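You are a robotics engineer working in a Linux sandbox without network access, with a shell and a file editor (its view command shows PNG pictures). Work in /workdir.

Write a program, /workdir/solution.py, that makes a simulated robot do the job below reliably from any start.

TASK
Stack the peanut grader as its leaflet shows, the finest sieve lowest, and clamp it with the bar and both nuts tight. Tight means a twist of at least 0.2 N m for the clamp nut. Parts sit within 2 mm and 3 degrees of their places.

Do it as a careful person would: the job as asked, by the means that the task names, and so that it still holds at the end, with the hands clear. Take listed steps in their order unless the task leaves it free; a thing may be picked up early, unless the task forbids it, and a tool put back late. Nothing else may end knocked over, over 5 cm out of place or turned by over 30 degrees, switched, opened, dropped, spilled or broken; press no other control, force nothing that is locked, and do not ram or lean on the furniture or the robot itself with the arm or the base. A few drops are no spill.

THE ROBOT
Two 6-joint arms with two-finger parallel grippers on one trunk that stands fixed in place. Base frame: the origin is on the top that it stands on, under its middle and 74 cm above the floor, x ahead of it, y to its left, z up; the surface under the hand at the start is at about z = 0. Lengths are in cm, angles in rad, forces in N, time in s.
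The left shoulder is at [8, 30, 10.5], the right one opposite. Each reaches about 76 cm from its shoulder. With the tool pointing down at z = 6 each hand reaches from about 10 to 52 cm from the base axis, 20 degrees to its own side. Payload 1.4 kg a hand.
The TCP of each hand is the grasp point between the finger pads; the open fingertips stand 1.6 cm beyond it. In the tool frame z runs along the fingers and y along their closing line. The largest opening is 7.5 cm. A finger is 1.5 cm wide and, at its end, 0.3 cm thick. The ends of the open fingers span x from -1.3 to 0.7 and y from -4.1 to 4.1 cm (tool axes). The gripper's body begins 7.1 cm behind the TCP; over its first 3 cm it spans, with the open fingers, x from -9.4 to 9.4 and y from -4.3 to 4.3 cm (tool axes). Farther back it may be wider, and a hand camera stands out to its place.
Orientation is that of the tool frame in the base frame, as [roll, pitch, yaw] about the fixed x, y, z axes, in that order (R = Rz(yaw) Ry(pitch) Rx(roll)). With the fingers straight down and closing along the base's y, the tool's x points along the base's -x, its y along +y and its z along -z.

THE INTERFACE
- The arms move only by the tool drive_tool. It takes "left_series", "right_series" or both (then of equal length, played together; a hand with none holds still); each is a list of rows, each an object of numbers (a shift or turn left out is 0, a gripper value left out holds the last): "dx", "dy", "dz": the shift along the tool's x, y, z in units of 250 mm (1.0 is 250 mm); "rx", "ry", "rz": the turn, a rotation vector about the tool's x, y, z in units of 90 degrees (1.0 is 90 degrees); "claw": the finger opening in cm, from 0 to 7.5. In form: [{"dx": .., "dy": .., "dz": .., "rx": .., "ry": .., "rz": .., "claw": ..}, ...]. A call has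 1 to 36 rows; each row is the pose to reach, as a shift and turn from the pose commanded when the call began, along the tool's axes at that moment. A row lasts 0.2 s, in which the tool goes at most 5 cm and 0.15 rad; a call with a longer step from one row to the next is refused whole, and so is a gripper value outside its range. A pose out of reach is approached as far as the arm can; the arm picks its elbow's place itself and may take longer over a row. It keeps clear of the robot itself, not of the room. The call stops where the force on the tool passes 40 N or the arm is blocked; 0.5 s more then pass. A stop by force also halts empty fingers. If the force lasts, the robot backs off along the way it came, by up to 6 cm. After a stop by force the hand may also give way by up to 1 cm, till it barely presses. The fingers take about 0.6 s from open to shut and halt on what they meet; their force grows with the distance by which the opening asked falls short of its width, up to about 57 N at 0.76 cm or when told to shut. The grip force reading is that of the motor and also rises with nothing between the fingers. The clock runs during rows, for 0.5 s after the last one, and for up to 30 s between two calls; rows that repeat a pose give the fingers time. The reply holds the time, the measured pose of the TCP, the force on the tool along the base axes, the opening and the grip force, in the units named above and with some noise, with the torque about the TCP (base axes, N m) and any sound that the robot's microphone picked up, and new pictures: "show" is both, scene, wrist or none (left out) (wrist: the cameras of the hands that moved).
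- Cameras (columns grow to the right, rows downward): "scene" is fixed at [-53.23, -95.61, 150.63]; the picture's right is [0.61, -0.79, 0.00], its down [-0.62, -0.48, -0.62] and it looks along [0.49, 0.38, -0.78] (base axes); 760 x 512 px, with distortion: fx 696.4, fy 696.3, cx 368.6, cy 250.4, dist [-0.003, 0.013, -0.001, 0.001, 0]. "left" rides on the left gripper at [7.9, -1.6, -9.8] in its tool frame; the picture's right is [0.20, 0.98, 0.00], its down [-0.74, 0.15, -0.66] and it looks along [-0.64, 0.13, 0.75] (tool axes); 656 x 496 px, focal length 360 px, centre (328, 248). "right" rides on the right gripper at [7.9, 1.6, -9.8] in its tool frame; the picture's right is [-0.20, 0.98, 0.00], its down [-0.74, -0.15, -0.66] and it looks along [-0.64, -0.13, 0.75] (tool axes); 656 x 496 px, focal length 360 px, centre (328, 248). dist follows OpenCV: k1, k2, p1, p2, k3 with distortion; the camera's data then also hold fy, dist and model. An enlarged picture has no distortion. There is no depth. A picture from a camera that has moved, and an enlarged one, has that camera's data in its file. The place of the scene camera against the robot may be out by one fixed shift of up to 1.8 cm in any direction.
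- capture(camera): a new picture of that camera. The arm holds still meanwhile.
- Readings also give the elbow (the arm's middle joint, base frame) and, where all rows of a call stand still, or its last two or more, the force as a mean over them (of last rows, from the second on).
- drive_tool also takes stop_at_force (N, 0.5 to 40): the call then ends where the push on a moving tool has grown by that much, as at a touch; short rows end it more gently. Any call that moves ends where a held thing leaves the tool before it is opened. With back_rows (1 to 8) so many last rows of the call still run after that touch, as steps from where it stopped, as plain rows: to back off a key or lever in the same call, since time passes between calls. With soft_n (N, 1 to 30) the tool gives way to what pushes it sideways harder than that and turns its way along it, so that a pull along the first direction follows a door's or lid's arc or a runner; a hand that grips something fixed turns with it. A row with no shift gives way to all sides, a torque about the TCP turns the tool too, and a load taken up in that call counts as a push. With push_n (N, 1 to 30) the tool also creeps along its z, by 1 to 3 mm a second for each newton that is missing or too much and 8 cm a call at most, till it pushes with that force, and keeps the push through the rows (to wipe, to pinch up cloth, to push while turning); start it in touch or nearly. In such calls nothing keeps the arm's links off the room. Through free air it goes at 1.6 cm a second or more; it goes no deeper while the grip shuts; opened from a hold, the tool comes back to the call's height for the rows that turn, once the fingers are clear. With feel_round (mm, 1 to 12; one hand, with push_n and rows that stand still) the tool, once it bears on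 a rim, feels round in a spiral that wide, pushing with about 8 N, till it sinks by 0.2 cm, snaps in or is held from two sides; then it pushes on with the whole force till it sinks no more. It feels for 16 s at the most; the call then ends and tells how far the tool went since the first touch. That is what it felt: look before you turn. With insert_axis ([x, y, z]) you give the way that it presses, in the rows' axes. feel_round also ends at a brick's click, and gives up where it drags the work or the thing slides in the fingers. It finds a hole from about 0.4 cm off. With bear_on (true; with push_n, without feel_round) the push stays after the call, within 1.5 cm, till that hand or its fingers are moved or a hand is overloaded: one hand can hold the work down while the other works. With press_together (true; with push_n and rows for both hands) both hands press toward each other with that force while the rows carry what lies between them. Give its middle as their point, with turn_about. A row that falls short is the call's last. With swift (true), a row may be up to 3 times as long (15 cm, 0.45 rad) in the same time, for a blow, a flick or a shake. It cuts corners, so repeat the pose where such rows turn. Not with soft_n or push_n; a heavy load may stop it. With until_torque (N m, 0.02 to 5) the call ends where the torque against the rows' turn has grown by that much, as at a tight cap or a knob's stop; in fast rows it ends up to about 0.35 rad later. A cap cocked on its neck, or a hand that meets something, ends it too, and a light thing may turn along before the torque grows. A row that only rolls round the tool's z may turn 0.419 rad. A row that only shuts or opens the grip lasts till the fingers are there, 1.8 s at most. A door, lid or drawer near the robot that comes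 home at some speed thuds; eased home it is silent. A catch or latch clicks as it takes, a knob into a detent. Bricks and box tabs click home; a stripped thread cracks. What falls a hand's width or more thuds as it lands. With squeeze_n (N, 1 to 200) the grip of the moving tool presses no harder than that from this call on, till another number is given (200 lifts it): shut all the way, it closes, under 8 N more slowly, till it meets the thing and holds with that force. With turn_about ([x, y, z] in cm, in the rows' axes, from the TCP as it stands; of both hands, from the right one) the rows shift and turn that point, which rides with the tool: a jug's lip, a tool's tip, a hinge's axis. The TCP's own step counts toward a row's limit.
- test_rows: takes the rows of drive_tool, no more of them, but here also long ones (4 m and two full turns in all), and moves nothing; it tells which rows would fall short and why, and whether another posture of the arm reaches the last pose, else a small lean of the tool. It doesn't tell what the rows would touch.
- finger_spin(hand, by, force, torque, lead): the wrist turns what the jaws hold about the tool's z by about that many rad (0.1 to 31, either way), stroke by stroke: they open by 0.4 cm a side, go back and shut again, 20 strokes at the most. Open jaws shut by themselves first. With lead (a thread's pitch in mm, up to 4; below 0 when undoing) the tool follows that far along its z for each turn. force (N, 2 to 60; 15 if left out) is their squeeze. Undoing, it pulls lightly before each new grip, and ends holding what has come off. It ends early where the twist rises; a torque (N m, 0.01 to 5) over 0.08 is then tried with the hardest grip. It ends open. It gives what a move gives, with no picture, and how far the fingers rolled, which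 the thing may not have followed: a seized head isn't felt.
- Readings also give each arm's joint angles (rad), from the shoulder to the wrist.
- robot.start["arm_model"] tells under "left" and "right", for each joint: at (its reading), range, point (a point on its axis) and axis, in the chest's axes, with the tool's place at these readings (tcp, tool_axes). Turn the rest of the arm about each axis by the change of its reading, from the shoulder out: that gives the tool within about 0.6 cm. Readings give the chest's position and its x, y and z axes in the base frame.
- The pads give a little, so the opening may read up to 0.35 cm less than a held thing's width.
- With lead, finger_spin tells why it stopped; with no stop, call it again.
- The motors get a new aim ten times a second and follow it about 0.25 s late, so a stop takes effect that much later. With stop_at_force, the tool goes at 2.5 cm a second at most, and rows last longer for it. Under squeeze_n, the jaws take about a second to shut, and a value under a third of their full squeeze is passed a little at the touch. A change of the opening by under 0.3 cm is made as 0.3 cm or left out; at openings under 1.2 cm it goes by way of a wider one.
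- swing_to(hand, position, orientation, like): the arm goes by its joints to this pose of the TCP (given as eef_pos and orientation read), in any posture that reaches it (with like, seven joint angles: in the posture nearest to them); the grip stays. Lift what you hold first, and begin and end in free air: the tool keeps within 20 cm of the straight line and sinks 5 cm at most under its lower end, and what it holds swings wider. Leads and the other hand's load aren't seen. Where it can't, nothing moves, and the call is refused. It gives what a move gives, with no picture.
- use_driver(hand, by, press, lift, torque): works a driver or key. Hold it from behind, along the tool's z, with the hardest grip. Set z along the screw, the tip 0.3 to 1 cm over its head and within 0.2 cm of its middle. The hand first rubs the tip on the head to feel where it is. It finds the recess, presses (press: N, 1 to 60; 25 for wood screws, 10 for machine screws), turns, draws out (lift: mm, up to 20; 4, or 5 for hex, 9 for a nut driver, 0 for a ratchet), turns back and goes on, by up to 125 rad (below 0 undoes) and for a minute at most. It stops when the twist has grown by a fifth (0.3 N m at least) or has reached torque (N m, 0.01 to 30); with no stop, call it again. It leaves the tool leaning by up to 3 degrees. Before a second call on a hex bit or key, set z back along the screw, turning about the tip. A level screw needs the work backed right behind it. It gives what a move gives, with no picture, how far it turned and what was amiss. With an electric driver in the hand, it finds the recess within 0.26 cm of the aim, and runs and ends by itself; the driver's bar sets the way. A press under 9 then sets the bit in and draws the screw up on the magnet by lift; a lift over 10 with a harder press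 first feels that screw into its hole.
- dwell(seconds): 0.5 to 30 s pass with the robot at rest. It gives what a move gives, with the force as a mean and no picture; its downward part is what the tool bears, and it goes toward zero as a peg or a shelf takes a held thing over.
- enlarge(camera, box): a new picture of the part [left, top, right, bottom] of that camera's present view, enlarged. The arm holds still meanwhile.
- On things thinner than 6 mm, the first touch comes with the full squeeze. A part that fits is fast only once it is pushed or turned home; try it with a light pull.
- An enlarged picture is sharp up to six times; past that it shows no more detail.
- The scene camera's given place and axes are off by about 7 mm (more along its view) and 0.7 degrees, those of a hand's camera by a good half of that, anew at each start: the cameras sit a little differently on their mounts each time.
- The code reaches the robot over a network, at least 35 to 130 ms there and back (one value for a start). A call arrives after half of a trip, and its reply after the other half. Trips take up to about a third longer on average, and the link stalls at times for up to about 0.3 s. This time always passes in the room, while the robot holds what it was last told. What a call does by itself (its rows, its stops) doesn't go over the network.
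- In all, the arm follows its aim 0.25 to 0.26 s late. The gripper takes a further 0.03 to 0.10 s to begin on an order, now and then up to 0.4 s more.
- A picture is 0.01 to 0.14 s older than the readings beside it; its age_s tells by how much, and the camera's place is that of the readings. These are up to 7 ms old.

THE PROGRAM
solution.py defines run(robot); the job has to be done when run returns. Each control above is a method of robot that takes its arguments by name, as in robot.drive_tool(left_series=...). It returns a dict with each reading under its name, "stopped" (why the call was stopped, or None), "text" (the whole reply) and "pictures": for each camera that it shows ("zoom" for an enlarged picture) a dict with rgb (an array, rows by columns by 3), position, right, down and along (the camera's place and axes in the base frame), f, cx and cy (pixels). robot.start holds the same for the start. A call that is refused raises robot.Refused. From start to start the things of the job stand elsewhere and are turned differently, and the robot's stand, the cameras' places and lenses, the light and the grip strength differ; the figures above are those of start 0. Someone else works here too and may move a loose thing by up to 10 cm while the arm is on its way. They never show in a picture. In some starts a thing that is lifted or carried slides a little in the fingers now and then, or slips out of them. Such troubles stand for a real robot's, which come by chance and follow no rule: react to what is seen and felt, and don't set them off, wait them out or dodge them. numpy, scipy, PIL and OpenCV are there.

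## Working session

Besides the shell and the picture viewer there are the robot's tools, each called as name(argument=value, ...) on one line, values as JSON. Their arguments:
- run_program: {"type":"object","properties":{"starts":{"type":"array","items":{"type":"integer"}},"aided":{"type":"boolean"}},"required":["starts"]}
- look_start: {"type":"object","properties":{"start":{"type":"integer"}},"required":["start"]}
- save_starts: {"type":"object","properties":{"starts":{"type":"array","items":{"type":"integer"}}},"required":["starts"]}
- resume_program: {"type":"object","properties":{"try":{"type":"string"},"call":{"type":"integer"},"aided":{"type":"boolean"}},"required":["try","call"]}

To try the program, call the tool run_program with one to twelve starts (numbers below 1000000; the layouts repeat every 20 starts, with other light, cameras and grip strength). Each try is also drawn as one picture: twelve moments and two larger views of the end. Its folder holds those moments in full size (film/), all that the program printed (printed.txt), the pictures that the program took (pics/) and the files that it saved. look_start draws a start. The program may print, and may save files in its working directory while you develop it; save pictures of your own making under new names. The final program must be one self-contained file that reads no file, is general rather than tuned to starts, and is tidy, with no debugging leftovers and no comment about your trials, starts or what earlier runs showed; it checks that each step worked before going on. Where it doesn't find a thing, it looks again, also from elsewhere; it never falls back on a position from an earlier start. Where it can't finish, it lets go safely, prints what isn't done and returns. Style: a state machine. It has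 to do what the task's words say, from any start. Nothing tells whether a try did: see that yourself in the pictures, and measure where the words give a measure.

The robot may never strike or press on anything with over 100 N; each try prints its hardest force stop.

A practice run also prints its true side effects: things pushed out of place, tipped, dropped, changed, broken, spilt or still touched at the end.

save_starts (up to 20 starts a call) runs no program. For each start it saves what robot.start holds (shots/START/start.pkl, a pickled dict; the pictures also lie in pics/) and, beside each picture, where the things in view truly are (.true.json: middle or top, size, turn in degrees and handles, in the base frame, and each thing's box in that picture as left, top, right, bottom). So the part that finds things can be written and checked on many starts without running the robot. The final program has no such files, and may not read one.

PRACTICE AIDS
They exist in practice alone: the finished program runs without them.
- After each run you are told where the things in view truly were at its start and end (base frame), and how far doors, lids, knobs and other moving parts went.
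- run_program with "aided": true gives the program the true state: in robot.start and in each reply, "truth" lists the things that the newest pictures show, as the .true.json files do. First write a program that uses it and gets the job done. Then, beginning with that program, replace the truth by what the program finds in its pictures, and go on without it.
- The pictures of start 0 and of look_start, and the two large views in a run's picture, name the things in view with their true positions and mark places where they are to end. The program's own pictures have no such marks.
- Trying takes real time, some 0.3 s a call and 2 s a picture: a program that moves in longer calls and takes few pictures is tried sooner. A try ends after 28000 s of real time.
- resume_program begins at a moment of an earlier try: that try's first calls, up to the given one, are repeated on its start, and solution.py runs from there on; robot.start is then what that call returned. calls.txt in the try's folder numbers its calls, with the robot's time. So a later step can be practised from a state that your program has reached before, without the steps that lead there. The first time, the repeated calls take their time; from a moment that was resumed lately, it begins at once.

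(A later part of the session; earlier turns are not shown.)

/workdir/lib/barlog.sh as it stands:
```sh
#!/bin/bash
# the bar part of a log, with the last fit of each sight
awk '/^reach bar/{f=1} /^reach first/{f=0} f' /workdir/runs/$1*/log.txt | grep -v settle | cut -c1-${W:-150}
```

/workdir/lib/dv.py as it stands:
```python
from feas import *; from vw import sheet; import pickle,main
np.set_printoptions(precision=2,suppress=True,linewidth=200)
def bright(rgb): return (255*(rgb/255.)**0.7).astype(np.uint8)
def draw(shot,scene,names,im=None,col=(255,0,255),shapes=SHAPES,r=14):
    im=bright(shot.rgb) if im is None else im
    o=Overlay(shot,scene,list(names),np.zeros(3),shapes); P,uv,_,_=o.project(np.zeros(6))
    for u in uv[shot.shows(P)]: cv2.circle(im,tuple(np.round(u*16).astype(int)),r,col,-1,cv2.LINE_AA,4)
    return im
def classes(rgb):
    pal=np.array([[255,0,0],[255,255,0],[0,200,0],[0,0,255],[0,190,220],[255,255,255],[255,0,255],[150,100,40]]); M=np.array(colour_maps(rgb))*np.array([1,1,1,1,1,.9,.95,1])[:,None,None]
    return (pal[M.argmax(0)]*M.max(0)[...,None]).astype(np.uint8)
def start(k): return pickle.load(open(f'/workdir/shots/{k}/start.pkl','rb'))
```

run_program(starts=[0,2,8,10,11,15,3], aided=true)

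```text
start 0: the program ran to its end; ended at 957 s after 518 calls; force stops 0; side effects: none; picture: runs/038_start0/film.png
truly, at the start (base frame, cm): grader stand middle [35.7, -25.6, 11.4], turned -92.0 degrees; catch pan middle [26.8, -42.5, 2.9], turned -91.0 degrees; blue sieve middle [47.1, 1.8, 2.9], turned -96.0 degrees; green sieve middle [42.5, -58.5, 2.9], turned 142.0 degrees; yellow sieve middle [27.4, -8.5, 2.9], turned -91.0 degrees; red sieve middle [30.2, 4.9, 2.9], turned -91.0 degrees; grader lid middle [25.9, -58.3, 2.6], turned 142.0 degrees; clamp bar middle [23.1, -25.5, 1.8], turned -91.0 degrees; clamp nut middle [19.5, 1.8, 1.9], turned 116.0 degrees; clamp nut middle [35.3, -40.9, 1.9], turned -165.0 degrees; peanut grader board middle [35.6, -25.7, 0.6], turned -91.0 degrees; peanut grader leaflet middle [64.2, -30.0, 13.3], turned -90.0 degrees
truly, at the end (base frame, cm): grader stand middle [35.7, -25.6, 11.4], turned -92.0 degrees; catch pan middle [35.6, -25.7, 4.3], turned -19.0 degrees; blue sieve middle [35.7, -25.7, 7.1], turned -171.0 degrees; green sieve middle [35.7, -25.7, 9.8], turned -114.0 degrees; yellow sieve middle [35.8, -25.7, 12.6], turned -76.0 degrees; red sieve middle [35.7, -25.7, 15.3], turned -98.0 degrees; grader lid middle [35.7, -25.7, 17.8], turned -158.0 degrees; clamp bar middle [35.7, -25.6, 19.8], turned 88.0 degrees; clamp nut middle [35.5, -32.6, 21.8], turned -151.0 degrees; clamp nut middle [35.9, -18.6, 21.8], turned -48.0 degrees; peanut grader board middle [35.6, -25.7, 0.6], turned -91.0 degrees; peanut grader leaflet middle [64.2, -30.0, 13.3], turned -90.0 degrees
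[349] thread: the bar is not in the hand
The grader is stacked and clamped.
END pan [ 0.1 -0.1  1.4] blu [0.1 0.  4.2] gre [0.1 0.  6.9] yel [0.1 0.1 9.7] red [ 0.1  0.  12.4] lid [ 0.1  0.  15.2] bar [-0.  0. 18.] fir [ 7.    0.04 19.9 ] sec [-7.   -0.04 19.9 ]
built 9 tight 2 setbacks {'green': 2} calls 518 t 956.9 cpu 74

start 2: the program ran to its end; ended at 926 s after 479 calls; force stops 0; side effects: none; picture: runs/038_start2/film.png
truly, at the start (base frame, cm): grader stand middle [37.0, -15.0, 11.4], turned -90.0 degrees; catch pan middle [24.0, -36.1, 2.9], turned 9.0 degrees; blue sieve middle [45.4, 10.3, 2.9], turned -132.0 degrees; green sieve middle [47.4, -40.6, 2.9], turned -175.0 degrees; yellow sieve middle [19.3, 0.8, 2.8], turned 90.0 degrees; red sieve middle [26.4, 13.9, 2.9], turned -169.0 degrees; grader lid middle [26.4, -50.0, 2.6], turned 66.0 degrees; clamp bar middle [24.6, -17.0, 1.8], turned 113.0 degrees; clamp nut middle [36.9, 22.8, 1.9], turned 166.0 degrees; clamp nut middle [37.7, -32.3, 1.9], turned 45.0 degrees; peanut grader board middle [37.0, -15.0, 0.6], turned -90.0 degrees; peanut grader leaflet middle [64.2, -15.0, 13.3], turned -90.0 degrees
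truly, at the end (base frame, cm): grader stand middle [37.0, -15.0, 11.4], turned -90.0 degrees; catch pan middle [36.9, -15.0, 4.3], turned 148.0 degrees; blue sieve middle [37.0, -15.0, 7.1], turned 165.0 degrees; green sieve middle [37.0, -15.0, 9.8], turned -102.0 degrees; yellow sieve middle [37.0, -15.0, 12.6], turned 67.0 degrees; red sieve middle [37.0, -15.1, 15.3], turned -176.0 degrees; grader lid middle [37.0, -15.1, 17.8], turned 121.0 degrees; clamp bar middle [37.0, -14.9, 19.8], turned 90.0 degrees; clamp nut middle [37.0, -8.0, 21.8], turned -37.0 degrees; clamp nut middle [37.0, -22.0, 21.8], turned -161.0 degrees; peanut grader board middle [37.0, -15.0, 0.6], turned -90.0 degrees
[261] carry: left arm: stopped in row 6 (left hand): the held thing left the tool; the commanded pose is now the measured one
The grader is stacked and clamped.
END pan [ 0.  -0.1  1.4] blu [0.  0.  4.2] gre [0.  0.  6.9] yel [0.  0.  9.7] red [ 0.1  0.  12.4] lid [ 0.1  0.  15.2] bar [-0.1  0.  18. ] fir [-7.   0.  19.9] sec [ 7.   0.  19.9]
built 9 tight 2 setbacks {} calls 479 t 925.5 cpu 80

start 8: the program ran to its end; ended at 726 s after 389 calls; force stops 0; side effects: none; picture: runs/038_start8/film.png
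truly, at the start (base frame, cm): grader stand middle [43.8, 5.6, 11.4], turned -91.0 degrees; catch pan middle [16.2, -5.9, 2.5], turned -12.0 degrees; blue sieve middle [39.9, 42.4, 2.9], turned 15.0 degrees; green sieve middle [46.5, -24.9, 2.9], turned -172.0 degrees; yellow sieve middle [28.5, 26.3, 2.9], turned 151.0 degrees; red sieve middle [20.1, 41.5, 2.9], turned -153.0 degrees; grader lid middle [20.4, -21.4, 2.6], turned 175.0 degrees; clamp bar middle [20.1, 5.7, 1.8], turned 164.0 degrees; clamp nut middle [49.0, 23.9, 1.9], turned -13.0 degrees; peanut grader board middle [35.5, 7.8, 0.6], turned -89.0 degrees; peanut grader leaflet middle [64.2, 10.0, 13.3], turned -90.0 degrees
truly, at the end (base frame, cm): grader stand middle [43.8, 5.6, 11.4], turned -91.0 degrees; catch pan middle [43.8, 5.6, 4.3], turned -102.0 degrees; blue sieve middle [43.8, 5.6, 7.1], turned -111.0 degrees; green sieve middle [43.8, 5.6, 9.8], turned -114.0 degrees; yellow sieve middle [43.7, 5.6, 12.6], turned 90.0 degrees; red sieve middle [43.7, 5.7, 15.3], turned 106.0 degrees; grader lid middle [43.8, 5.6, 17.8], turned -126.0 degrees; clamp bar middle [43.6, 5.6, 19.8], turned -141.0 degrees; clamp nut middle [49.0, 23.9, 1.9], turned -13.0 degrees; clamp nut middle [37.7, -10.3, 1.9], turned 117.0 degrees
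[360] feel_for_studs: the bar is not in the hand
[362] carry: the right hand does not reach that far
[364] carry: the right hand does not reach that far
[377] grasp: the fingers missed the bar
[388] reach: the bar has fallen over
[388] reach: the bar has fallen over
END pan [0.  0.  1.4] blu [0.  0.  4.2] gre [0.  0.  6.9] yel [ 0.  -0.1  9.7] red [-0.1 -0.1 12.4] lid [ 0.   0.  15.2] bar [ 0.  -0.2 18. ] fir [-18.39   4.88  -0.  ] sec [16.   -5.82 -0.  ]
built 6 tight 0 setbacks {} calls 389 t 726.3 cpu 67

start 10: the program ran to its end; ended at 1256 s after 718 calls; force stops 0; side effects: none; picture: runs/038_start10/film.png
truly, at the start (base frame, cm): grader stand middle [43.9, 0.8, 11.4], turned -84.0 degrees; catch pan middle [24.1, -17.2, 2.9], turned 56.0 degrees; blue sieve middle [50.0, 29.8, 2.9], turned 145.0 degrees; green sieve middle [48.7, -34.6, 2.9], turned -105.0 degrees; yellow sieve middle [19.9, 16.8, 2.9], turned -63.0 degrees; red sieve middle [30.9, 39.1, 2.7], turned -109.0 degrees; grader lid middle [26.0, -37.4, 2.6], turned -13.0 degrees; clamp bar middle [26.2, 0.8, 1.8], turned -36.0 degrees; clamp nut middle [35.6, 16.3, 1.9], turned -125.0 degrees; clamp nut middle [47.6, -13.1, 1.9], turned 146.0 degrees; peanut grader board middle [35.0, 0.0, 0.6], turned -91.0 degrees; peanut grader leaflet middle [64.2, 0.0, 13.3], turned -90.0 degrees
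truly, at the end (base frame, cm): grader stand middle [43.8, 0.8, 11.4], turned -84.0 degrees; catch pan middle [43.9, 0.8, 4.3], turned 67.0 degrees; blue sieve middle [43.8, 0.8, 7.1], turned 104.0 degrees; green sieve middle [43.7, 0.8, 9.8], turned -23.0 degrees; yellow sieve middle [43.7, 0.8, 12.6], turned -102.0 degrees; red sieve middle [43.8, 0.7, 15.3], turned 169.0 degrees; grader lid middle [43.9, 0.8, 17.8], turned 61.0 degrees; clamp bar middle [43.9, 0.4, 19.8], turned -34.0 degrees; clamp nut middle [35.6, 16.2, 1.9], turned -125.0 degrees; clamp nut middle [47.6, -13.1, 1.9], turned 146.0 degrees
[684] thread: the bar does not go in
[698] grasp: the fingers missed the bar
[709] reach: no grip reaches the bar
[709] reach: no grip reaches the bar
[717] reach: the bar has fallen over
[717] reach: the bar has fallen over
END pan [0.01 0.1  1.4 ] blu [-0.   0.   4.2] gre [-0.01 -0.1   6.9 ] yel [-0.01 -0.1   9.7 ] red [ 0.1  -0.01 12.4 ] lid [ 0.01  0.1  15.2 ] bar [ 0.41  0.06 18.  ] fir [-16.17  -6.55  -0.  ] sec [14.22  2.33 -0.  ]
built 6 tight 0 setbacks {'blue': 1, 'green': 1, 'yellow': 1, 'bar': 5} calls 718 t 1256.2 cpu 100

start 11: the program ran to its end; ended at 875 s after 447 calls; force stops 0; side effects: none; picture: runs/038_start11/film.png
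truly, at the start (base frame, cm): grader stand middle [35.1, -0.6, 11.4], turned -88.0 degrees; catch pan middle [21.7, -9.4, 2.9], turned 173.0 degrees; blue sieve middle [47.9, 31.5, 2.9], turned -8.0 degrees; green sieve middle [47.0, -34.6, 2.9], turned 87.0 degrees; yellow sieve middle [26.1, 16.2, 2.9], turned -88.0 degrees; red sieve middle [19.9, 33.5, 2.9], turned -17.0 degrees; grader lid middle [29.5, -28.0, 2.6], turned 85.0 degrees; clamp bar middle [15.5, 8.2, 1.4], turned -109.0 degrees; clamp nut middle [49.2, 13.7, 1.9], turned 159.0 degrees; clamp nut middle [37.4, -13.5, 1.9], turned 8.0 degrees; peanut grader board middle [35.1, -0.6, 0.6], turned -88.0 degrees; peanut grader leaflet middle [64.2, 0.0, 13.3], turned -90.0 degrees
truly, at the end (base frame, cm): grader stand middle [35.1, -0.6, 11.4], turned -88.0 degrees; catch pan middle [35.1, -0.6, 4.3], turned -171.0 degrees; blue sieve middle [35.1, -0.6, 7.1], turned -58.0 degrees; green sieve middle [35.1, -0.5, 9.8], turned 166.0 degrees; yellow sieve middle [35.1, -0.5, 12.6], turned -166.0 degrees; red sieve middle [35.1, -0.5, 15.3], turned -134.0 degrees; grader lid middle [35.0, -0.6, 17.8], turned 172.0 degrees; clamp bar middle [35.2, -0.6, 19.8], turned -88.0 degrees; clamp nut middle [34.9, 6.4, 21.8], turned -97.0 degrees; clamp nut middle [35.4, -7.5, 21.8], turned 57.0 degrees
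[230] carry: right arm: stopped in row 6 (right hand): the held thing left the tool; the commanded pose is now the measured one
The grader is stacked and clamped.
END pan [0.  0.  1.4] blu [0.  0.  4.2] gre [-0.1  0.   6.9] yel [-0.1  0.   9.7] red [-0.1  0.  12.4] lid [-0.  -0.1 15.2] bar [ 0.   0.1 18. ] fir [-7.    0.04 19.9 ] sec [ 6.91  0.06 19.9 ]
built 9 tight 2 setbacks {'blue': 2} calls 447 t 874.6 cpu 70

start 15: the program ran to its end; ended at 1515 s after 880 calls; force stops 0; side effects: none; picture: runs/038_start15/film.png
truly, at the start (base frame, cm): grader stand middle [39.6, -11.8, 11.4], turned -51.0 degrees; catch pan middle [20.8, -18.5, 2.9], turned 179.0 degrees; blue sieve middle [44.3, 35.7, 2.9], turned 150.0 degrees; green sieve middle [50.1, -33.9, 2.9], turned -3.0 degrees; yellow sieve middle [23.8, 15.7, 2.9], turned -180.0 degrees; red sieve middle [38.2, 12.5, 2.9], turned 174.0 degrees; grader lid middle [24.0, -31.2, 2.6], turned -163.0 degrees; clamp bar middle [23.2, -0.9, 1.8], turned -90.0 degrees; clamp nut middle [48.0, 13.5, 1.9], turned -39.0 degrees; clamp nut middle [41.0, -29.4, 1.9], turned 105.0 degrees; peanut grader board middle [35.7, -0.8, 0.6], turned -90.0 degrees; peanut grader leaflet middle [64.5, 2.0, 13.3], turned -90.0 degrees
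truly, at the end (base frame, cm): grader stand middle [39.5, -11.9, 11.4], turned -51.0 degrees; catch pan middle [39.5, -11.9, 4.3], turned -127.0 degrees; blue sieve middle [39.4, -11.9, 7.1], turned 161.0 degrees; green sieve middle [39.4, -11.9, 9.8], turned -25.0 degrees; yellow sieve middle [39.4, -11.9, 12.6], turned 97.0 degrees; red sieve middle [39.5, -11.9, 15.3], turned 129.0 degrees; grader lid middle [39.6, -11.9, 17.8], turned -84.0 degrees; clamp bar middle [39.6, -11.9, 19.8], turned 129.0 degrees; clamp nut middle [48.0, 13.5, 1.9], turned -39.0 degrees; clamp nut middle [43.9, -17.3, 21.8], turned -16.0 degrees; peanut grader board middle [35.7, -0.8, 0.6], turned -90.0 degrees; peanut grader leaflet middle [64.5, 2.0, 13.3], turned -90.0 degrees; new year tray board middle [56.0, -15.3, 62.6], turned -90.0 degrees; roast peanut dish middle [45.2, -30.9, 64.9], turned -90.0 degrees
[517] thread: the bar does not go in
[533] grasp: the bar has moved
[635] align: the left hand is held back
[755] thread: the bar does not go in
END pan [0.  0.  1.4] blu [-0.06 -0.08  4.2 ] gre [-0.06 -0.08  6.9 ] yel [-0.06 -0.08  9.7 ] red [ 0.   0.  12.4] lid [ 0.06  0.08 15.2 ] bar [ 0.06  0.08 18.  ] fir [-14.39  22.59  -0.  ] sec [ 6.97  0.02 19.9 ]
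built 8 tight 0 setbacks {'bar': 11} calls 880 t 1514.7 cpu 106

start 3: the program ran to its end; ended at 1306 s after 807 calls; force stops 0; side effects: none; picture: runs/038_start3/film.png
truly, at the start (base frame, cm): grader stand middle [40.1, -14.3, 11.4], turned -48.0 degrees; catch pan middle [20.4, -15.1, 2.9], turned -30.0 degrees; blue sieve middle [48.6, 15.0, 2.9], turned -99.0 degrees; green sieve middle [46.6, -49.0, 2.9], turned -52.0 degrees; yellow sieve middle [19.1, 1.1, 2.9], turned 163.0 degrees; red sieve middle [25.5, 16.5, 2.9], turned -166.0 degrees; grader lid middle [27.5, -38.9, 2.6], turned 94.0 degrees; clamp bar middle [15.6, -38.7, 0.6], turned -101.0 degrees; clamp nut middle [37.7, 15.6, 1.9], turned -121.0 degrees; clamp nut middle [38.0, -33.7, 1.9], turned 49.0 degrees; peanut grader board middle [35.1, -18.0, 0.6], turned -88.0 degrees; peanut grader leaflet middle [64.2, -20.0, 13.3], turned -90.0 degrees
truly, at the end (base frame, cm): grader stand middle [40.1, -14.2, 11.4], turned -48.0 degrees; catch pan middle [40.0, -14.2, 4.3], turned -107.0 degrees; blue sieve middle [40.0, -14.2, 7.1], turned -127.0 degrees; green sieve middle [40.0, -14.2, 9.8], turned -48.0 degrees; yellow sieve middle [40.0, -14.2, 12.6], turned 80.0 degrees; red sieve middle [40.0, -14.3, 15.3], turned 96.0 degrees; grader lid middle [40.0, -14.3, 17.8], turned 179.0 degrees; clamp bar middle [40.4, -14.5, 19.8], turned -88.0 degrees; clamp nut middle [37.7, 15.6, 1.9], turned -121.0 degrees; clamp nut middle [38.0, -33.7, 1.9], turned 49.0 degrees; peanut grader board middle [35.1, -18.0, 0.6], turned -88.0 degrees
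[335] reach: no grip reaches the bar
[335] reach: no grip reaches the bar
[508] feel_for_studs: the bar is not in the hand
[791] thread: the bar does not go in
[806] reach: the bar has fallen over
[806] reach: the bar has fallen over
END pan [-0.07 -0.07  1.4 ] blu [-0.07 -0.07  4.2 ] gre [-0.07 -0.07  6.9 ] yel [-0.07 -0.07  9.7 ] red [ 0.01 -0.14 12.4 ] lid [ 0.01 -0.14 15.2 ] bar [ 0.42  0.02 18.  ] fir [-23.75  18.16  -0.  ] sec [ 13.09 -14.61  -0.  ]
built 6 tight 0 setbacks {'bar': 7} calls 807 t 1305.9 cpu 108
```

```bash
cd /workdir; for s in 8 10; do echo == $s; W=150 lib/barlog.sh 038_start$s | grep -v "^        fit" | awk '/final True/{f=1} f' | sed 's/ load \[[^]]*\]//; s/ cpu=.*//' | head -52; done
```

```text
== 8
    plan bar right lean 65 side -1.0 pick -2 place [87.78 65.  ] final True goal [45.34  5.43 19.2 ] slant 0
grasp bar [303] t=563
    shut [307] 2.35
carry bar [309] t=571
    sight [311] [-2.71 -0.12 -3.18] [ 1.22 -1.2   0.92] F [-5.7, -2.2, -3.0] TRUE [ 0.05  2.8  21.15] tilt 0
align bar [311] t=578
    sight [312] [-2.71 -0.13 -3.18] [ 1.19 -1.17  1.03] F [-4.6, -1.5, -2.7] TRUE [ 0.05  2.8  21.15] tilt 0
    sight [318] [-2.47 -0.03 -3.85] [ 0.11 -0.01  0.15] F [-0.6, -0.1, -4.6] TRUE [ 0.16  2.5  21.75] tilt 0
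thread bar [318] t=586
    sight [326] [-0.1   0.37 -3.22] [ 0.19 -0.81  0.26] F [-2.1, -0.6, -4.0] TRUE [ 0.5   0.11 21.15] tilt 0
    sight [333] [ 0.06 -0.16 -4.32] [-11.56   0.16  -0.82] F [1.1, 0.3, -2.3] TRUE [ 0.1   0.   20.35] tilt 0
    sight [340] [-0.07 -0.3  -1.91] [-4.72 -3.9  -0.32] F [-10.2, -6.9, -4.7] TRUE [ 0.06 -0.   18.55] tilt 6
    sight [347] [ 0.01 -0.36 -2.08] [ 0.78 -0.47 -0.1 ] F [-2.2, 1.3, -8.5] TRUE [ 0.07 -0.1  18.95] tilt 7
    sight [349] [ 0.01 -0.33 -1.9 ] [-0.19  0.05 -0.08] F [8.3, 5.4, 4.4] TRUE [ 0.06 -0.1  18.85] tilt 6
    sight [351] [-0.04 -0.3  -1.7 ] [-0.26  1.26 -0.6 ] F [9.6, 5.0, 5.2] TRUE [ 0.06 -0.   18.75] tilt 6
feel_for_studs bar [351] t=626
    sight [352] [-0.05 -0.3  -1.69] [-0.27  1.6  -0.55] F [6.9, 5.0, 3.2] TRUE [ 0.06 -0.   18.75] tilt 6
    relax [352] twist -0.03 F [6.9, 5.0, 3.2] grip 51.2
      [354 drive_tool] stopped in row 3 (right hand): it sank and bears again, or is held from two sides; the commanded pose is now the measured one t
    felt [354] t=632
    sight [356] [-0.12 -0.31 -0.91] [-5.66  2.59  0.02] F [0.3, -0.4, 0.0] TRUE [ 0.    0.   18.05] tilt 0
    relax [356] twist 0.01 F [0.3, -0.4, 0.0] grip 51.2
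      [358 drive_tool] stopped in row 3 (right hand): it sank and bears again, or is held from two sides; the commanded pose is now the measured one t
    felt [358] t=650
  TROUBLE the bar is not in the hand
recover bar [360] t=652
carry bar [362] t=655
  TROUBLE the right hand does not reach that far
recover bar [362] t=655
carry bar [364] t=658
  TROUBLE the right hand does not reach that far
recover bar [364] t=658
    relax [367] twist 0.11 F [4.4, 3.3, 4.4] grip 50.9
reach bar [370] t=668
    plan bar right lean 65 side 0.0 pick 39 place [88.65 65.  ] final True goal [45.28  5.27 19.2 ] slant 0
grasp bar [373] t=684
    shut [377] 0.0
  TROUBLE the fingers missed the bar
recover bar [377] t=690
find bar [379] t=693
reach bar [387] t=716
  TROUBLE the bar has fallen over
recover bar [388] t=726
reach bar [388] t=726
  TROUBLE the bar has fallen over
recover bar [388] t=726
== 10
    plan bar left lean 65 side -1.0 pick -44 place [-84.64  65.  ] final True goal [43.84  0.95 19.2 ] slant 0
grasp bar [446] t=839
    shut [451] 2.34
carry bar [453] t=848
    sight [455] [-2.49 -0.59 -3.74] [-1.27 -0.49 -0.05] F [0.8, 2.0, 2.4] TRUE [-0.53  2.57 21.65] tilt 0
align bar [455] t=852
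    sight [456] [-2.48 -0.56 -3.71] [-1.33 -0.64 -0.06] F [2.0, 0.6, 2.0] TRUE [-0.53  2.57 21.65] tilt 0
    sight [462] [-2.76 -0.41 -3.99] [-0.45  1.11 -0.95] F [-9.0, 0.5, -6.6] TRUE [-0.31  2.75 21.95] tilt 0
thread bar [462] t=861
    sight [470] [-0.04 -0.02 -3.34] [ 0.03 -0.14  0.14] F [-6.0, 0.5, -4.0] TRUE [-0.2   0.02 21.25] tilt 0
    sight [477] [ 0.02 -0.02 -2.51] [-0.04 -0.67  0.23] F [2.0, -1.1, -2.6] TRUE [-0.2   0.02 20.45] tilt 0
    sight [479] [-0.96  0.2  -4.  ] [10.36  0.62 -5.69] F [8.1, 0.6, 4.9] TRUE [-0.2   0.02 20.35] tilt 0
feel_for_studs bar [479] t=884
    sight [480] [-0.02  0.04 -4.15] [11.82  2.24  0.34] F [7.5, 0.0, 4.3] TRUE [-0.2   0.02 20.35] tilt 0
align bar [481] t=887
    sight [482] [ 0.02 -0.   -5.17] [11.46  1.66  0.22] F [-7.5, 0.9, -6.0] TRUE [-0.3   0.03 21.35] tilt 0
    sight [489] [-2.82 -0.38 -3.45] [-0.89 -0.07  0.16] F [0.8, -0.3, -5.8] TRUE [-0.72  2.88 19.86] tilt 11
    sight [496] [-2.53 -0.01 -4.19] [-0.06  0.54  0.97] F [-8.4, 1.3, -6.3] TRUE [-0.53  2.66 20.56] tilt 10
    sight [502] [-2.36 -0.14 -3.31] [-0.22 -1.4  -2.44] F [-7.7, 0.0, -5.1] TRUE [-0.78  2.28 19.66] tilt 11
    sight [509] [-2.72 -0.35 -3.62] [-0.2  -0.08 -0.25] F [6.2, -1.1, 0.7] TRUE [-0.93  2.8  19.96] tilt 11
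    sight [513] [-2.51 -0.29 -3.94] [-0.05  0.16  1.33] F [-5.0, -0.3, -5.7] TRUE [-0.95  2.6  20.26] tilt 11
thread bar [513] t=927
    sight [521] [-0.97 -0.62 -3.36] [-0.68  1.68 -0.41] F [1.3, 0.8, -1.4] TRUE [-1.3   1.12 19.76] tilt 11
    sight [528] [-1.  -0.4 -3.1] [ 0.29  1.63 -2.5 ] F [-3.5, 1.4, -3.0] TRUE [-1.09  1.1  19.46] tilt 10
    sight [535] [-1.19 -0.08 -3.07] [ 0.24  2.61 -0.22] F [4.2, 0.9, 0.9] TRUE [-0.77  1.27 19.46] tilt 10
    sight [542] [-1.11 -0.16 -3.07] [ 0.38  2.13 -0.29] F [8.4, -1.2, 0.9] TRUE [-0.78  1.17 19.46] tilt 10
align bar [543] t=965
    sight [544] [-1.11 -0.21 -4.34] [ 0.38  2.28 -0.73] F [-7.8, 1.2, -6.8] TRUE [-0.78  1.17 20.76] tilt 10
    sight [551] [-2.47 -0.13 -3.86] [-0.22  0.24 -0.07] F [-0.7, 0.1, -4.0] TRUE [-0.55  2.56 20.26] tilt 11
thread bar [551] t=975
    sight [559] [-1.04 -0.69 -3.26] [-0.89  1.19 -1.8 ] F [8.9, -0.9, 3.6] TRUE [-1.2   1.11 19.66] tilt 11
    sight [566] [-1.09 -0.51 -3.13] [-0.13  1.85 -1.43] F [-0.4, 1.7, 0.7] TRUE [-0.98  1.19 19.56] tilt 10
    sight [573] [-1.16 -0.42 -3.06] [-0.03  2.26 -1.16] F [1.5, 1.0, 3.7] TRUE [-0.88  1.18 19.46] tilt 10
    sight [580] [-1.14 -0.48 -3.  ] [ 0.02  1.91 -1.39] F [6.5, -0.4, 4.8] TRUE [-0.88  1.18 19.46] tilt 10
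align bar [581] t=1014
    sight [582] [-1.24 -0.21 -3.86] [-0.18  1.51 -4.1 ] F [-8.4, 0.0, -7.7] TRUE [-0.88  1.18 20.26] tilt 10
    sight [589] [-2.64  0.   -3.95] [-0.12  0.24 -1.75] F [-5.4, 0.8, -4.6] TRUE [-0.64  2.57 20.36] tilt 10
    sight [595] [-2.37 -0.54 -2.3 ] [-1.52 -1.91  2.8 ] F [-7.8, 0.9, -5.2] TRUE [-1.18  2.43 18.76] tilt 12
    sight [602] [-2.53 -0.69 -3.63] [-0.57  0.06  1.34] F [1.3, 0.6, -0.2] TRUE [-0.94  2.6  20.06] tilt 10
    sight [609] [-2.62 -0.47 -3.9 ] [-0.24  0.   -0.11] F [-8.3, 1.1, -6.8] TRUE [-0.83  2.69 20.36] tilt 10
thread bar [609] t=1049
    sight [617] [-1.03 -0.67 -3.11] [-1.13  1.12 -1.8 ] F [5.1, 0.2, 1.7] TRUE [-1.1   1.1  19.56] tilt 11
    sight [624] [-1.11 -0.5  -2.96] [-0.52  2.1  -1.43] F [3.9, 0.9, 2.4] TRUE [-0.88  1.18 19.46] tilt 10
    sight [631] [-1.09 -0.45 -2.93] [-0.51  1.95 -1.28] F [-0.6, 1.7, 0.6] TRUE [-0.88  1.18 19.46] tilt 10
    sight [638] [-1.16 -0.38 -2.87] [-0.32  1.96 -1.44] F [-3.1, 2.0, -6.2] TRUE [-0.77  1.27 19.36] tilt 10
align bar [639] t=1088
    sight [640] [-1.13 -0.44 -3.59] [-0.77  1.4  -1.44] F [-8.6, 2.2, -7.3] TRUE [-0.77  1.27 20.16] tilt 10
    sight [647] [-2.44 -0.1  -3.44] [-0.42 -0.88  0.07] F [1.5, 0.6, -2.0] TRUE [-0.44  2.55 19.96] tilt 10
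    sight [654] [-2.42 -0.1  -3.81] [-0.12 -0.08  0.28] F [-2.4, 0.7, -5.5] TRUE [-0.33  2.54 20.36] tilt 9
thread bar [654] t=1106
    sight [662] [-1.07 -0.68 -3.29] [-0.91  1.51 -1.55] F [0.0, 1.0, -3.1] TRUE [-1.08  1.2  19.86] tilt 10
    sight [669] [-1.16 -0.41 -2.83] [-0.31  1.94 -1.18] F [-1.1, 0.8, -5.0] TRUE [-0.77  1.27 19.36] tilt 10
```

```bash
cd /workdir; awk '/sight \[470\]/{f=1} /sight \[482\]/{f=0} f' runs/038_start10/log.txt | cut -c1-135 | grep -v settle; awk '/sight \[326\]/{f=1} /sight \[340\]/{f=0} f' runs/038_start8/log.txt | cut -c1-135| grep -v settle; cat lib/barb.py
```

```text
    sight [470] [-0.04 -0.02 -3.34] [ 0.03 -0.14  0.14] load [-0.47  0.05  4.16] F [-6.0, 0.5, -4.0] TRUE [-0.2   0.02 21.25] tilt 0
        fit 829 s167 bar ev 0.42 cl 1.43 m 0.73 seen 0.79 step [ 0.01 -0.   -0.  ] [-0.17 -0.2  -0.18]
        fit 830 s167 bar ev 0.44 cl 1.46 m 0.74 seen 0.79 step [ 0.03 -0.04  0.01] [-0.14 -0.34 -0.19]
        fit 831 s167 bar ev 0.44 cl 1.45 m 0.73 seen 0.79 step [ 0.04 -0.07  0.01] [-0.1  -0.51 -0.19]
        fit 832 s167 bar ev 0.44 cl 1.45 m 0.73 seen 0.79 step [ 0.04 -0.09  0.01] [-0.08 -0.63 -0.18]
        fit 833 s167 posts+ ev 0.88 cl 1.10 m 0.59 seen 0.61 step [ 0.    0.02 -0.05] [ 0.02 -0.04  0.05]
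        fit 834 s167 posts+ ev 1.00 cl 1.18 m 0.64 seen 0.61 step [ 0.12 -0.23 -0.09] [-0.73 -0.45 -0.03]
    sight [477] [ 0.02 -0.02 -2.51] [-0.04 -0.67  0.23] load [-0.51  0.02  4.2 ] F [2.0, -1.1, -2.6] TRUE [-0.2   0.02 20.45] tilt 0
        fit 835 s168 bar ev 0.30 cl 1.20 m 0.64 seen 0.77 step [ 0.01  0.   -0.  ] [ 0.01 -0.06 -0.35]
        fit 836 s168 bar ev 0.30 cl 1.22 m 0.66 seen 0.77 step [ 0.01  0.01 -0.01] [ 0.02 -0.08 -0.37]
        fit 837 s168 bar ev 0.30 cl 1.23 m 0.67 seen 0.77 step [ 0.01  0.01 -0.01] [ 0.03 -0.13 -0.37]
        fit 838 s168 bar ev 0.33 cl 1.21 m 0.64 seen 0.76 step [-0.04  0.09 -0.03] [-0.02 -1.49 -0.08]
        fit 839 s168 bar ev 0.33 cl 1.23 m 0.65 seen 0.77 step [ 0.    0.01 -0.02] [ 0.07 -1.29 -0.35]
        fit 840 s168 bar ev 0.15 cl 0.84 m 0.59 seen 0.66 step [ 0.28 -0.03 -0.97] [10.41  1.77  2.36]
        fit 841 s168 bar ev 0.65 cl 2.13 m 0.91 seen 1.00 step [ 0.6  -0.14  1.  ] [-9.86 -0.17  5.48]
        fit 842 s168 posts+ ev 0.79 cl 1.12 m 0.62 seen 0.61 step [-0.04  0.02 -0.11] [ 0.08 -0.    0.07]
        fit 843 s168 posts+ ev 0.98 cl 1.18 m 0.64 seen 0.61 step [ 0.07 -0.26 -0.16] [-0.61 -0.34  0.01]
    sight [479] [-0.96  0.2  -4.  ] [10.36  0.62 -5.69] load [-2.07  0.91  3.83] F [8.1, 0.6, 4.9] TRUE [-0.2   0.02 20.35] tilt 0
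feel_for_studs bar [479] t=884 cpu=72 real=1133
        fit 844 s169 bar ev 0.26 cl 1.10 m 0.75 seen 0.59 step [0.   0.01 0.05] [-0.67 -0.28 -0.15]
        fit 845 s169 bar ev 0.25 cl 1.08 m 0.75 seen 0.59 step [0.   0.01 0.06] [-0.73 -0.23 -0.17]
        fit 846 s169 bar ev 0.39 cl 1.31 m 0.86 seen 0.59 step [0.01 0.24 0.06] [-1.52 -0.84 -0.41]
        fit 847 s169 posts+ ev 0.81 cl 1.11 m 0.60 seen 0.61 step [-0.02  0.   -0.1 ] [ 0.04 -0.03  0.02]
        fit 848 s169 posts+ ev 1.17 cl 1.15 m 0.56 seen 0.61 step [-0.11  0.29 -0.23] [ 1.26  0.31 -0.07]
    sight [480] [-0.02  0.04 -4.15] [11.82  2.24  0.34] load [-2.11 -0.    3.53] F [7.5, 0.0, 4.3] TRUE [-0.2   0.02 20.35] tilt 0
align bar [481] t=887 cpu=72 real=1142
        fit 849 s170 bar ev 0.45 cl 1.34 m 0.91 seen 0.55 step [ 0.02  0.   -0.01] [ 0.33  0.06 -0.51]
        fit 850 s170 posts+ ev 1.02 cl 1.00 m 0.59 seen 0.52 step [-0.01  0.1  -0.16] [0.17 0.15 0.06]
        fit 851 s170 posts+ ev 1.02 cl 1.00 m 0.59 seen 0.52 step [-0.    0.11 -0.16] [0.19 0.13 0.06]
    sight [326] [-0.1   0.37 -3.22] [ 0.19 -0.81  0.26] load [-0.68 -0.03  4.03] F [-2.1, -0.6, -4.0] TRUE [ 0.5   0.11 21.15] tilt 0
        fit 750 s122 bar ev 0.33 cl 1.22 m 0.74 seen 0.66 step [ 0.01 -0.   -0.01] [-0.15  0.14 -0.43]
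        fit 751 s122 bar ev 0.34 cl 1.20 m 0.72 seen 0.66 step [ 0.02 -0.01 -0.02] [-0.19  0.23 -0.53]
        fit 752 s122 bar ev 0.33 cl 1.20 m 0.72 seen 0.66 step [ 0.02 -0.01 -0.01] [-0.18  0.33 -0.56]
        fit 753 s122 bar ev 0.59 cl 1.63 m 0.99 seen 0.62 step [0.   0.06 1.16] [11.89 -0.05  0.36]
        fit 754 s122 posts+ ev 0.79 cl 1.08 m 0.57 seen 0.64 step [ 0.02  0.07 -0.  ] [ 0.06 -0.17  0.04]
        fit 755 s122 posts+ ev 0.83 cl 1.09 m 0.60 seen 0.63 step [ 0.07  0.44 -0.07] [ 0.84 -0.22  0.04]
    sight [333] [ 0.06 -0.16 -4.32] [-11.56   0.16  -0.82] load [-2.41  0.02  3.37] F [1.1, 0.3, -2.3] TRUE [ 0.1   0.   20.35] tilt 0
        fit 756 s123 bar ev 0.37 cl 1.10 m 0.86 seen 0.48 step [-0.01  0.02 -0.21] [-1.03  0.16  0.36]
        fit 757 s123 bar ev 0.52 cl 1.34 m 1.00 seen 0.48 step [-0.01 -0.01 -0.33] [-1.46 -0.09  0.54]
        fit 758 s123 posts+ ev 1.32 cl 1.18 m 0.54 seen 0.61 step [-0.12  0.12 -0.2 ] [-0.19  0.04  0.69]
        fit 759 s123 posts+ ev 1.44 cl 1.15 m 0.51 seen 0.61 step [-0.11  0.06 -0.33] [-1.15  0.17  0.68]
"""bar in hand: error of the bar's pose in the stand's axes, refitted with the present code"""
import sys; sys.path.insert(0,'/workdir/lib')
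from bench import *
def collect():
    C=[]
    for r in sorted(glob.glob('/workdir/runs/03[2345]_*'))+sorted(glob.glob('/workdir/runs/03[6-9]_*')):
        if not os.path.exists(r+'/fits.pkl'): continue
        c=[c for c in cases(r.split('/')[-1]) if c['name']=='bar' and c['held'] and c['true'][2,3]>18.5]
        C+=c[::max(1,len(c)//10)][:12]
    return C
class FakeArm: pass
def refit(c):
    sid,cam,scene,names,cov,frame,shapes,fit=c['pt'][0]; sh=load_shot(c['d'],sid,cam); ex=sh.meta['extra']; hand=sh.meta['hand']
    a=Arm.__new__(Arm); a.hand=hand; a.reply=ex['reply']; a.mount=ex['mount']; a.offsets=ex['offsets']; a.gains=sh.gains; a.load=Load(*ex['load'],True)
    a.load=Load('bar',nudged(a.load.frame,RANDOM.normal(size=6)*[.1,0,.05,0,.01,0]),False)
    shot=a.shot(dict(rgb=sh.rgb,f=sh.focal,cx=sh.centre[0]+.5,cy=sh.centre[1]+.5))
    e=Eyes.__new__(Eyes); e.world=World(); e.world.things={k:v for k,v in scene.items() if k!='bar'}
    got=[]; lo=m.locate
    def spy(*x,**k): got.append((x,lo(*x,**k))); return got[-1][1]
    m.locate=spy; ok=e.in_hand(a,shot); m.locate=lo
    x,g=max(got,key=lambda t:t[1].closeness)
    T=c['st'][1]@inverse(shot.camera)@a.tool@a.load.frame
    f=c['st']; S=moved(f)@f[2][f[3][0]]; TS=c['stand']
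    if TS[:3,0]@S[:3,0]<0: TS=TS@flat(0,0,0,np.pi)
    yaw=wrap(bearing((inverse(S)@T)[:3,0])-bearing((inverse(TS)@c['true'])[:3,0]),np.pi)/DEG
    im=(bright(shot.rgb)*(0.7+0.3*shot.free[...,None])).astype(np.uint8); im=draw(shot,{'bar':a.tool@a.load.frame},['bar'],im,(255,0,255),SHAPES,20)
    return dict(run=c['run'],sid=sid,ok=ok,e=rel_error(c,S,T),old=rel_error(c,S),yaw=yaw,tilt=slant(inverse(S)@T)/DEG,true_tilt=slant(c['true'])/DEG,fit=g,n=len(got),lean=to_params(a.tool)[4]/DEG,off=(inverse(a.load.frame)[:3,3]*np.sign(a.load.frame[2,0]))[0],im=im)
if __name__=='__main__':
    import multiprocessing as mp,os
    if not os.path.exists('/tmp/barc.pkl') or '-n' in sys.argv: pickle.dump(collect(),open('/tmp/barc.pkl','wb'))
    C=pickle.load(open('/tmp/barc.pkl','rb'))
    with mp.Pool(2) as p: out=p.map(refit,C,2)
    pickle.dump(out,open('/tmp/baro.pkl','wb'))
    G=collections.defaultdict(list)
    for o in out: G[o['run'][1:],round(o['lean']/10)*10].append(o)
    for k,v in G.items():
        E=np.array([o['e'] for o in v]); O=np.array([o['old'] for o in v]); f=[o['fit'] for o in v]
        print(k,len(v),f"off {v[0]['off']:.1f} ok {sum(o['ok'] for o in v)} n {np.mean([o['n'] for o in v]):.1f} med",np.median(E,0),'sd',E.std(0),'old',np.median(O,0),f"yaw {np.median([o['yaw'] for o in v]):.1f} tilt {np.median([o['tilt']-o['true_tilt'] for o in v]):.1f} ev {np.median([x.evidence for x in f]):.2f} m {np.median([x.matched for x in f]):.2f} s {np.median([x.seen for x in f]):.2f}")
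    E=np.array([o['e'] for o in out]); print('all',len(E),'ok',sum(o['ok'] for o in out),'median abs',np.median(abs(E),0),'90%',np.percentile(abs(E),90,axis=0))
```

```bash
cd /workdir; python lib/vf.py 038_start10 835 841 843 s168
```

```text
(no output)
```

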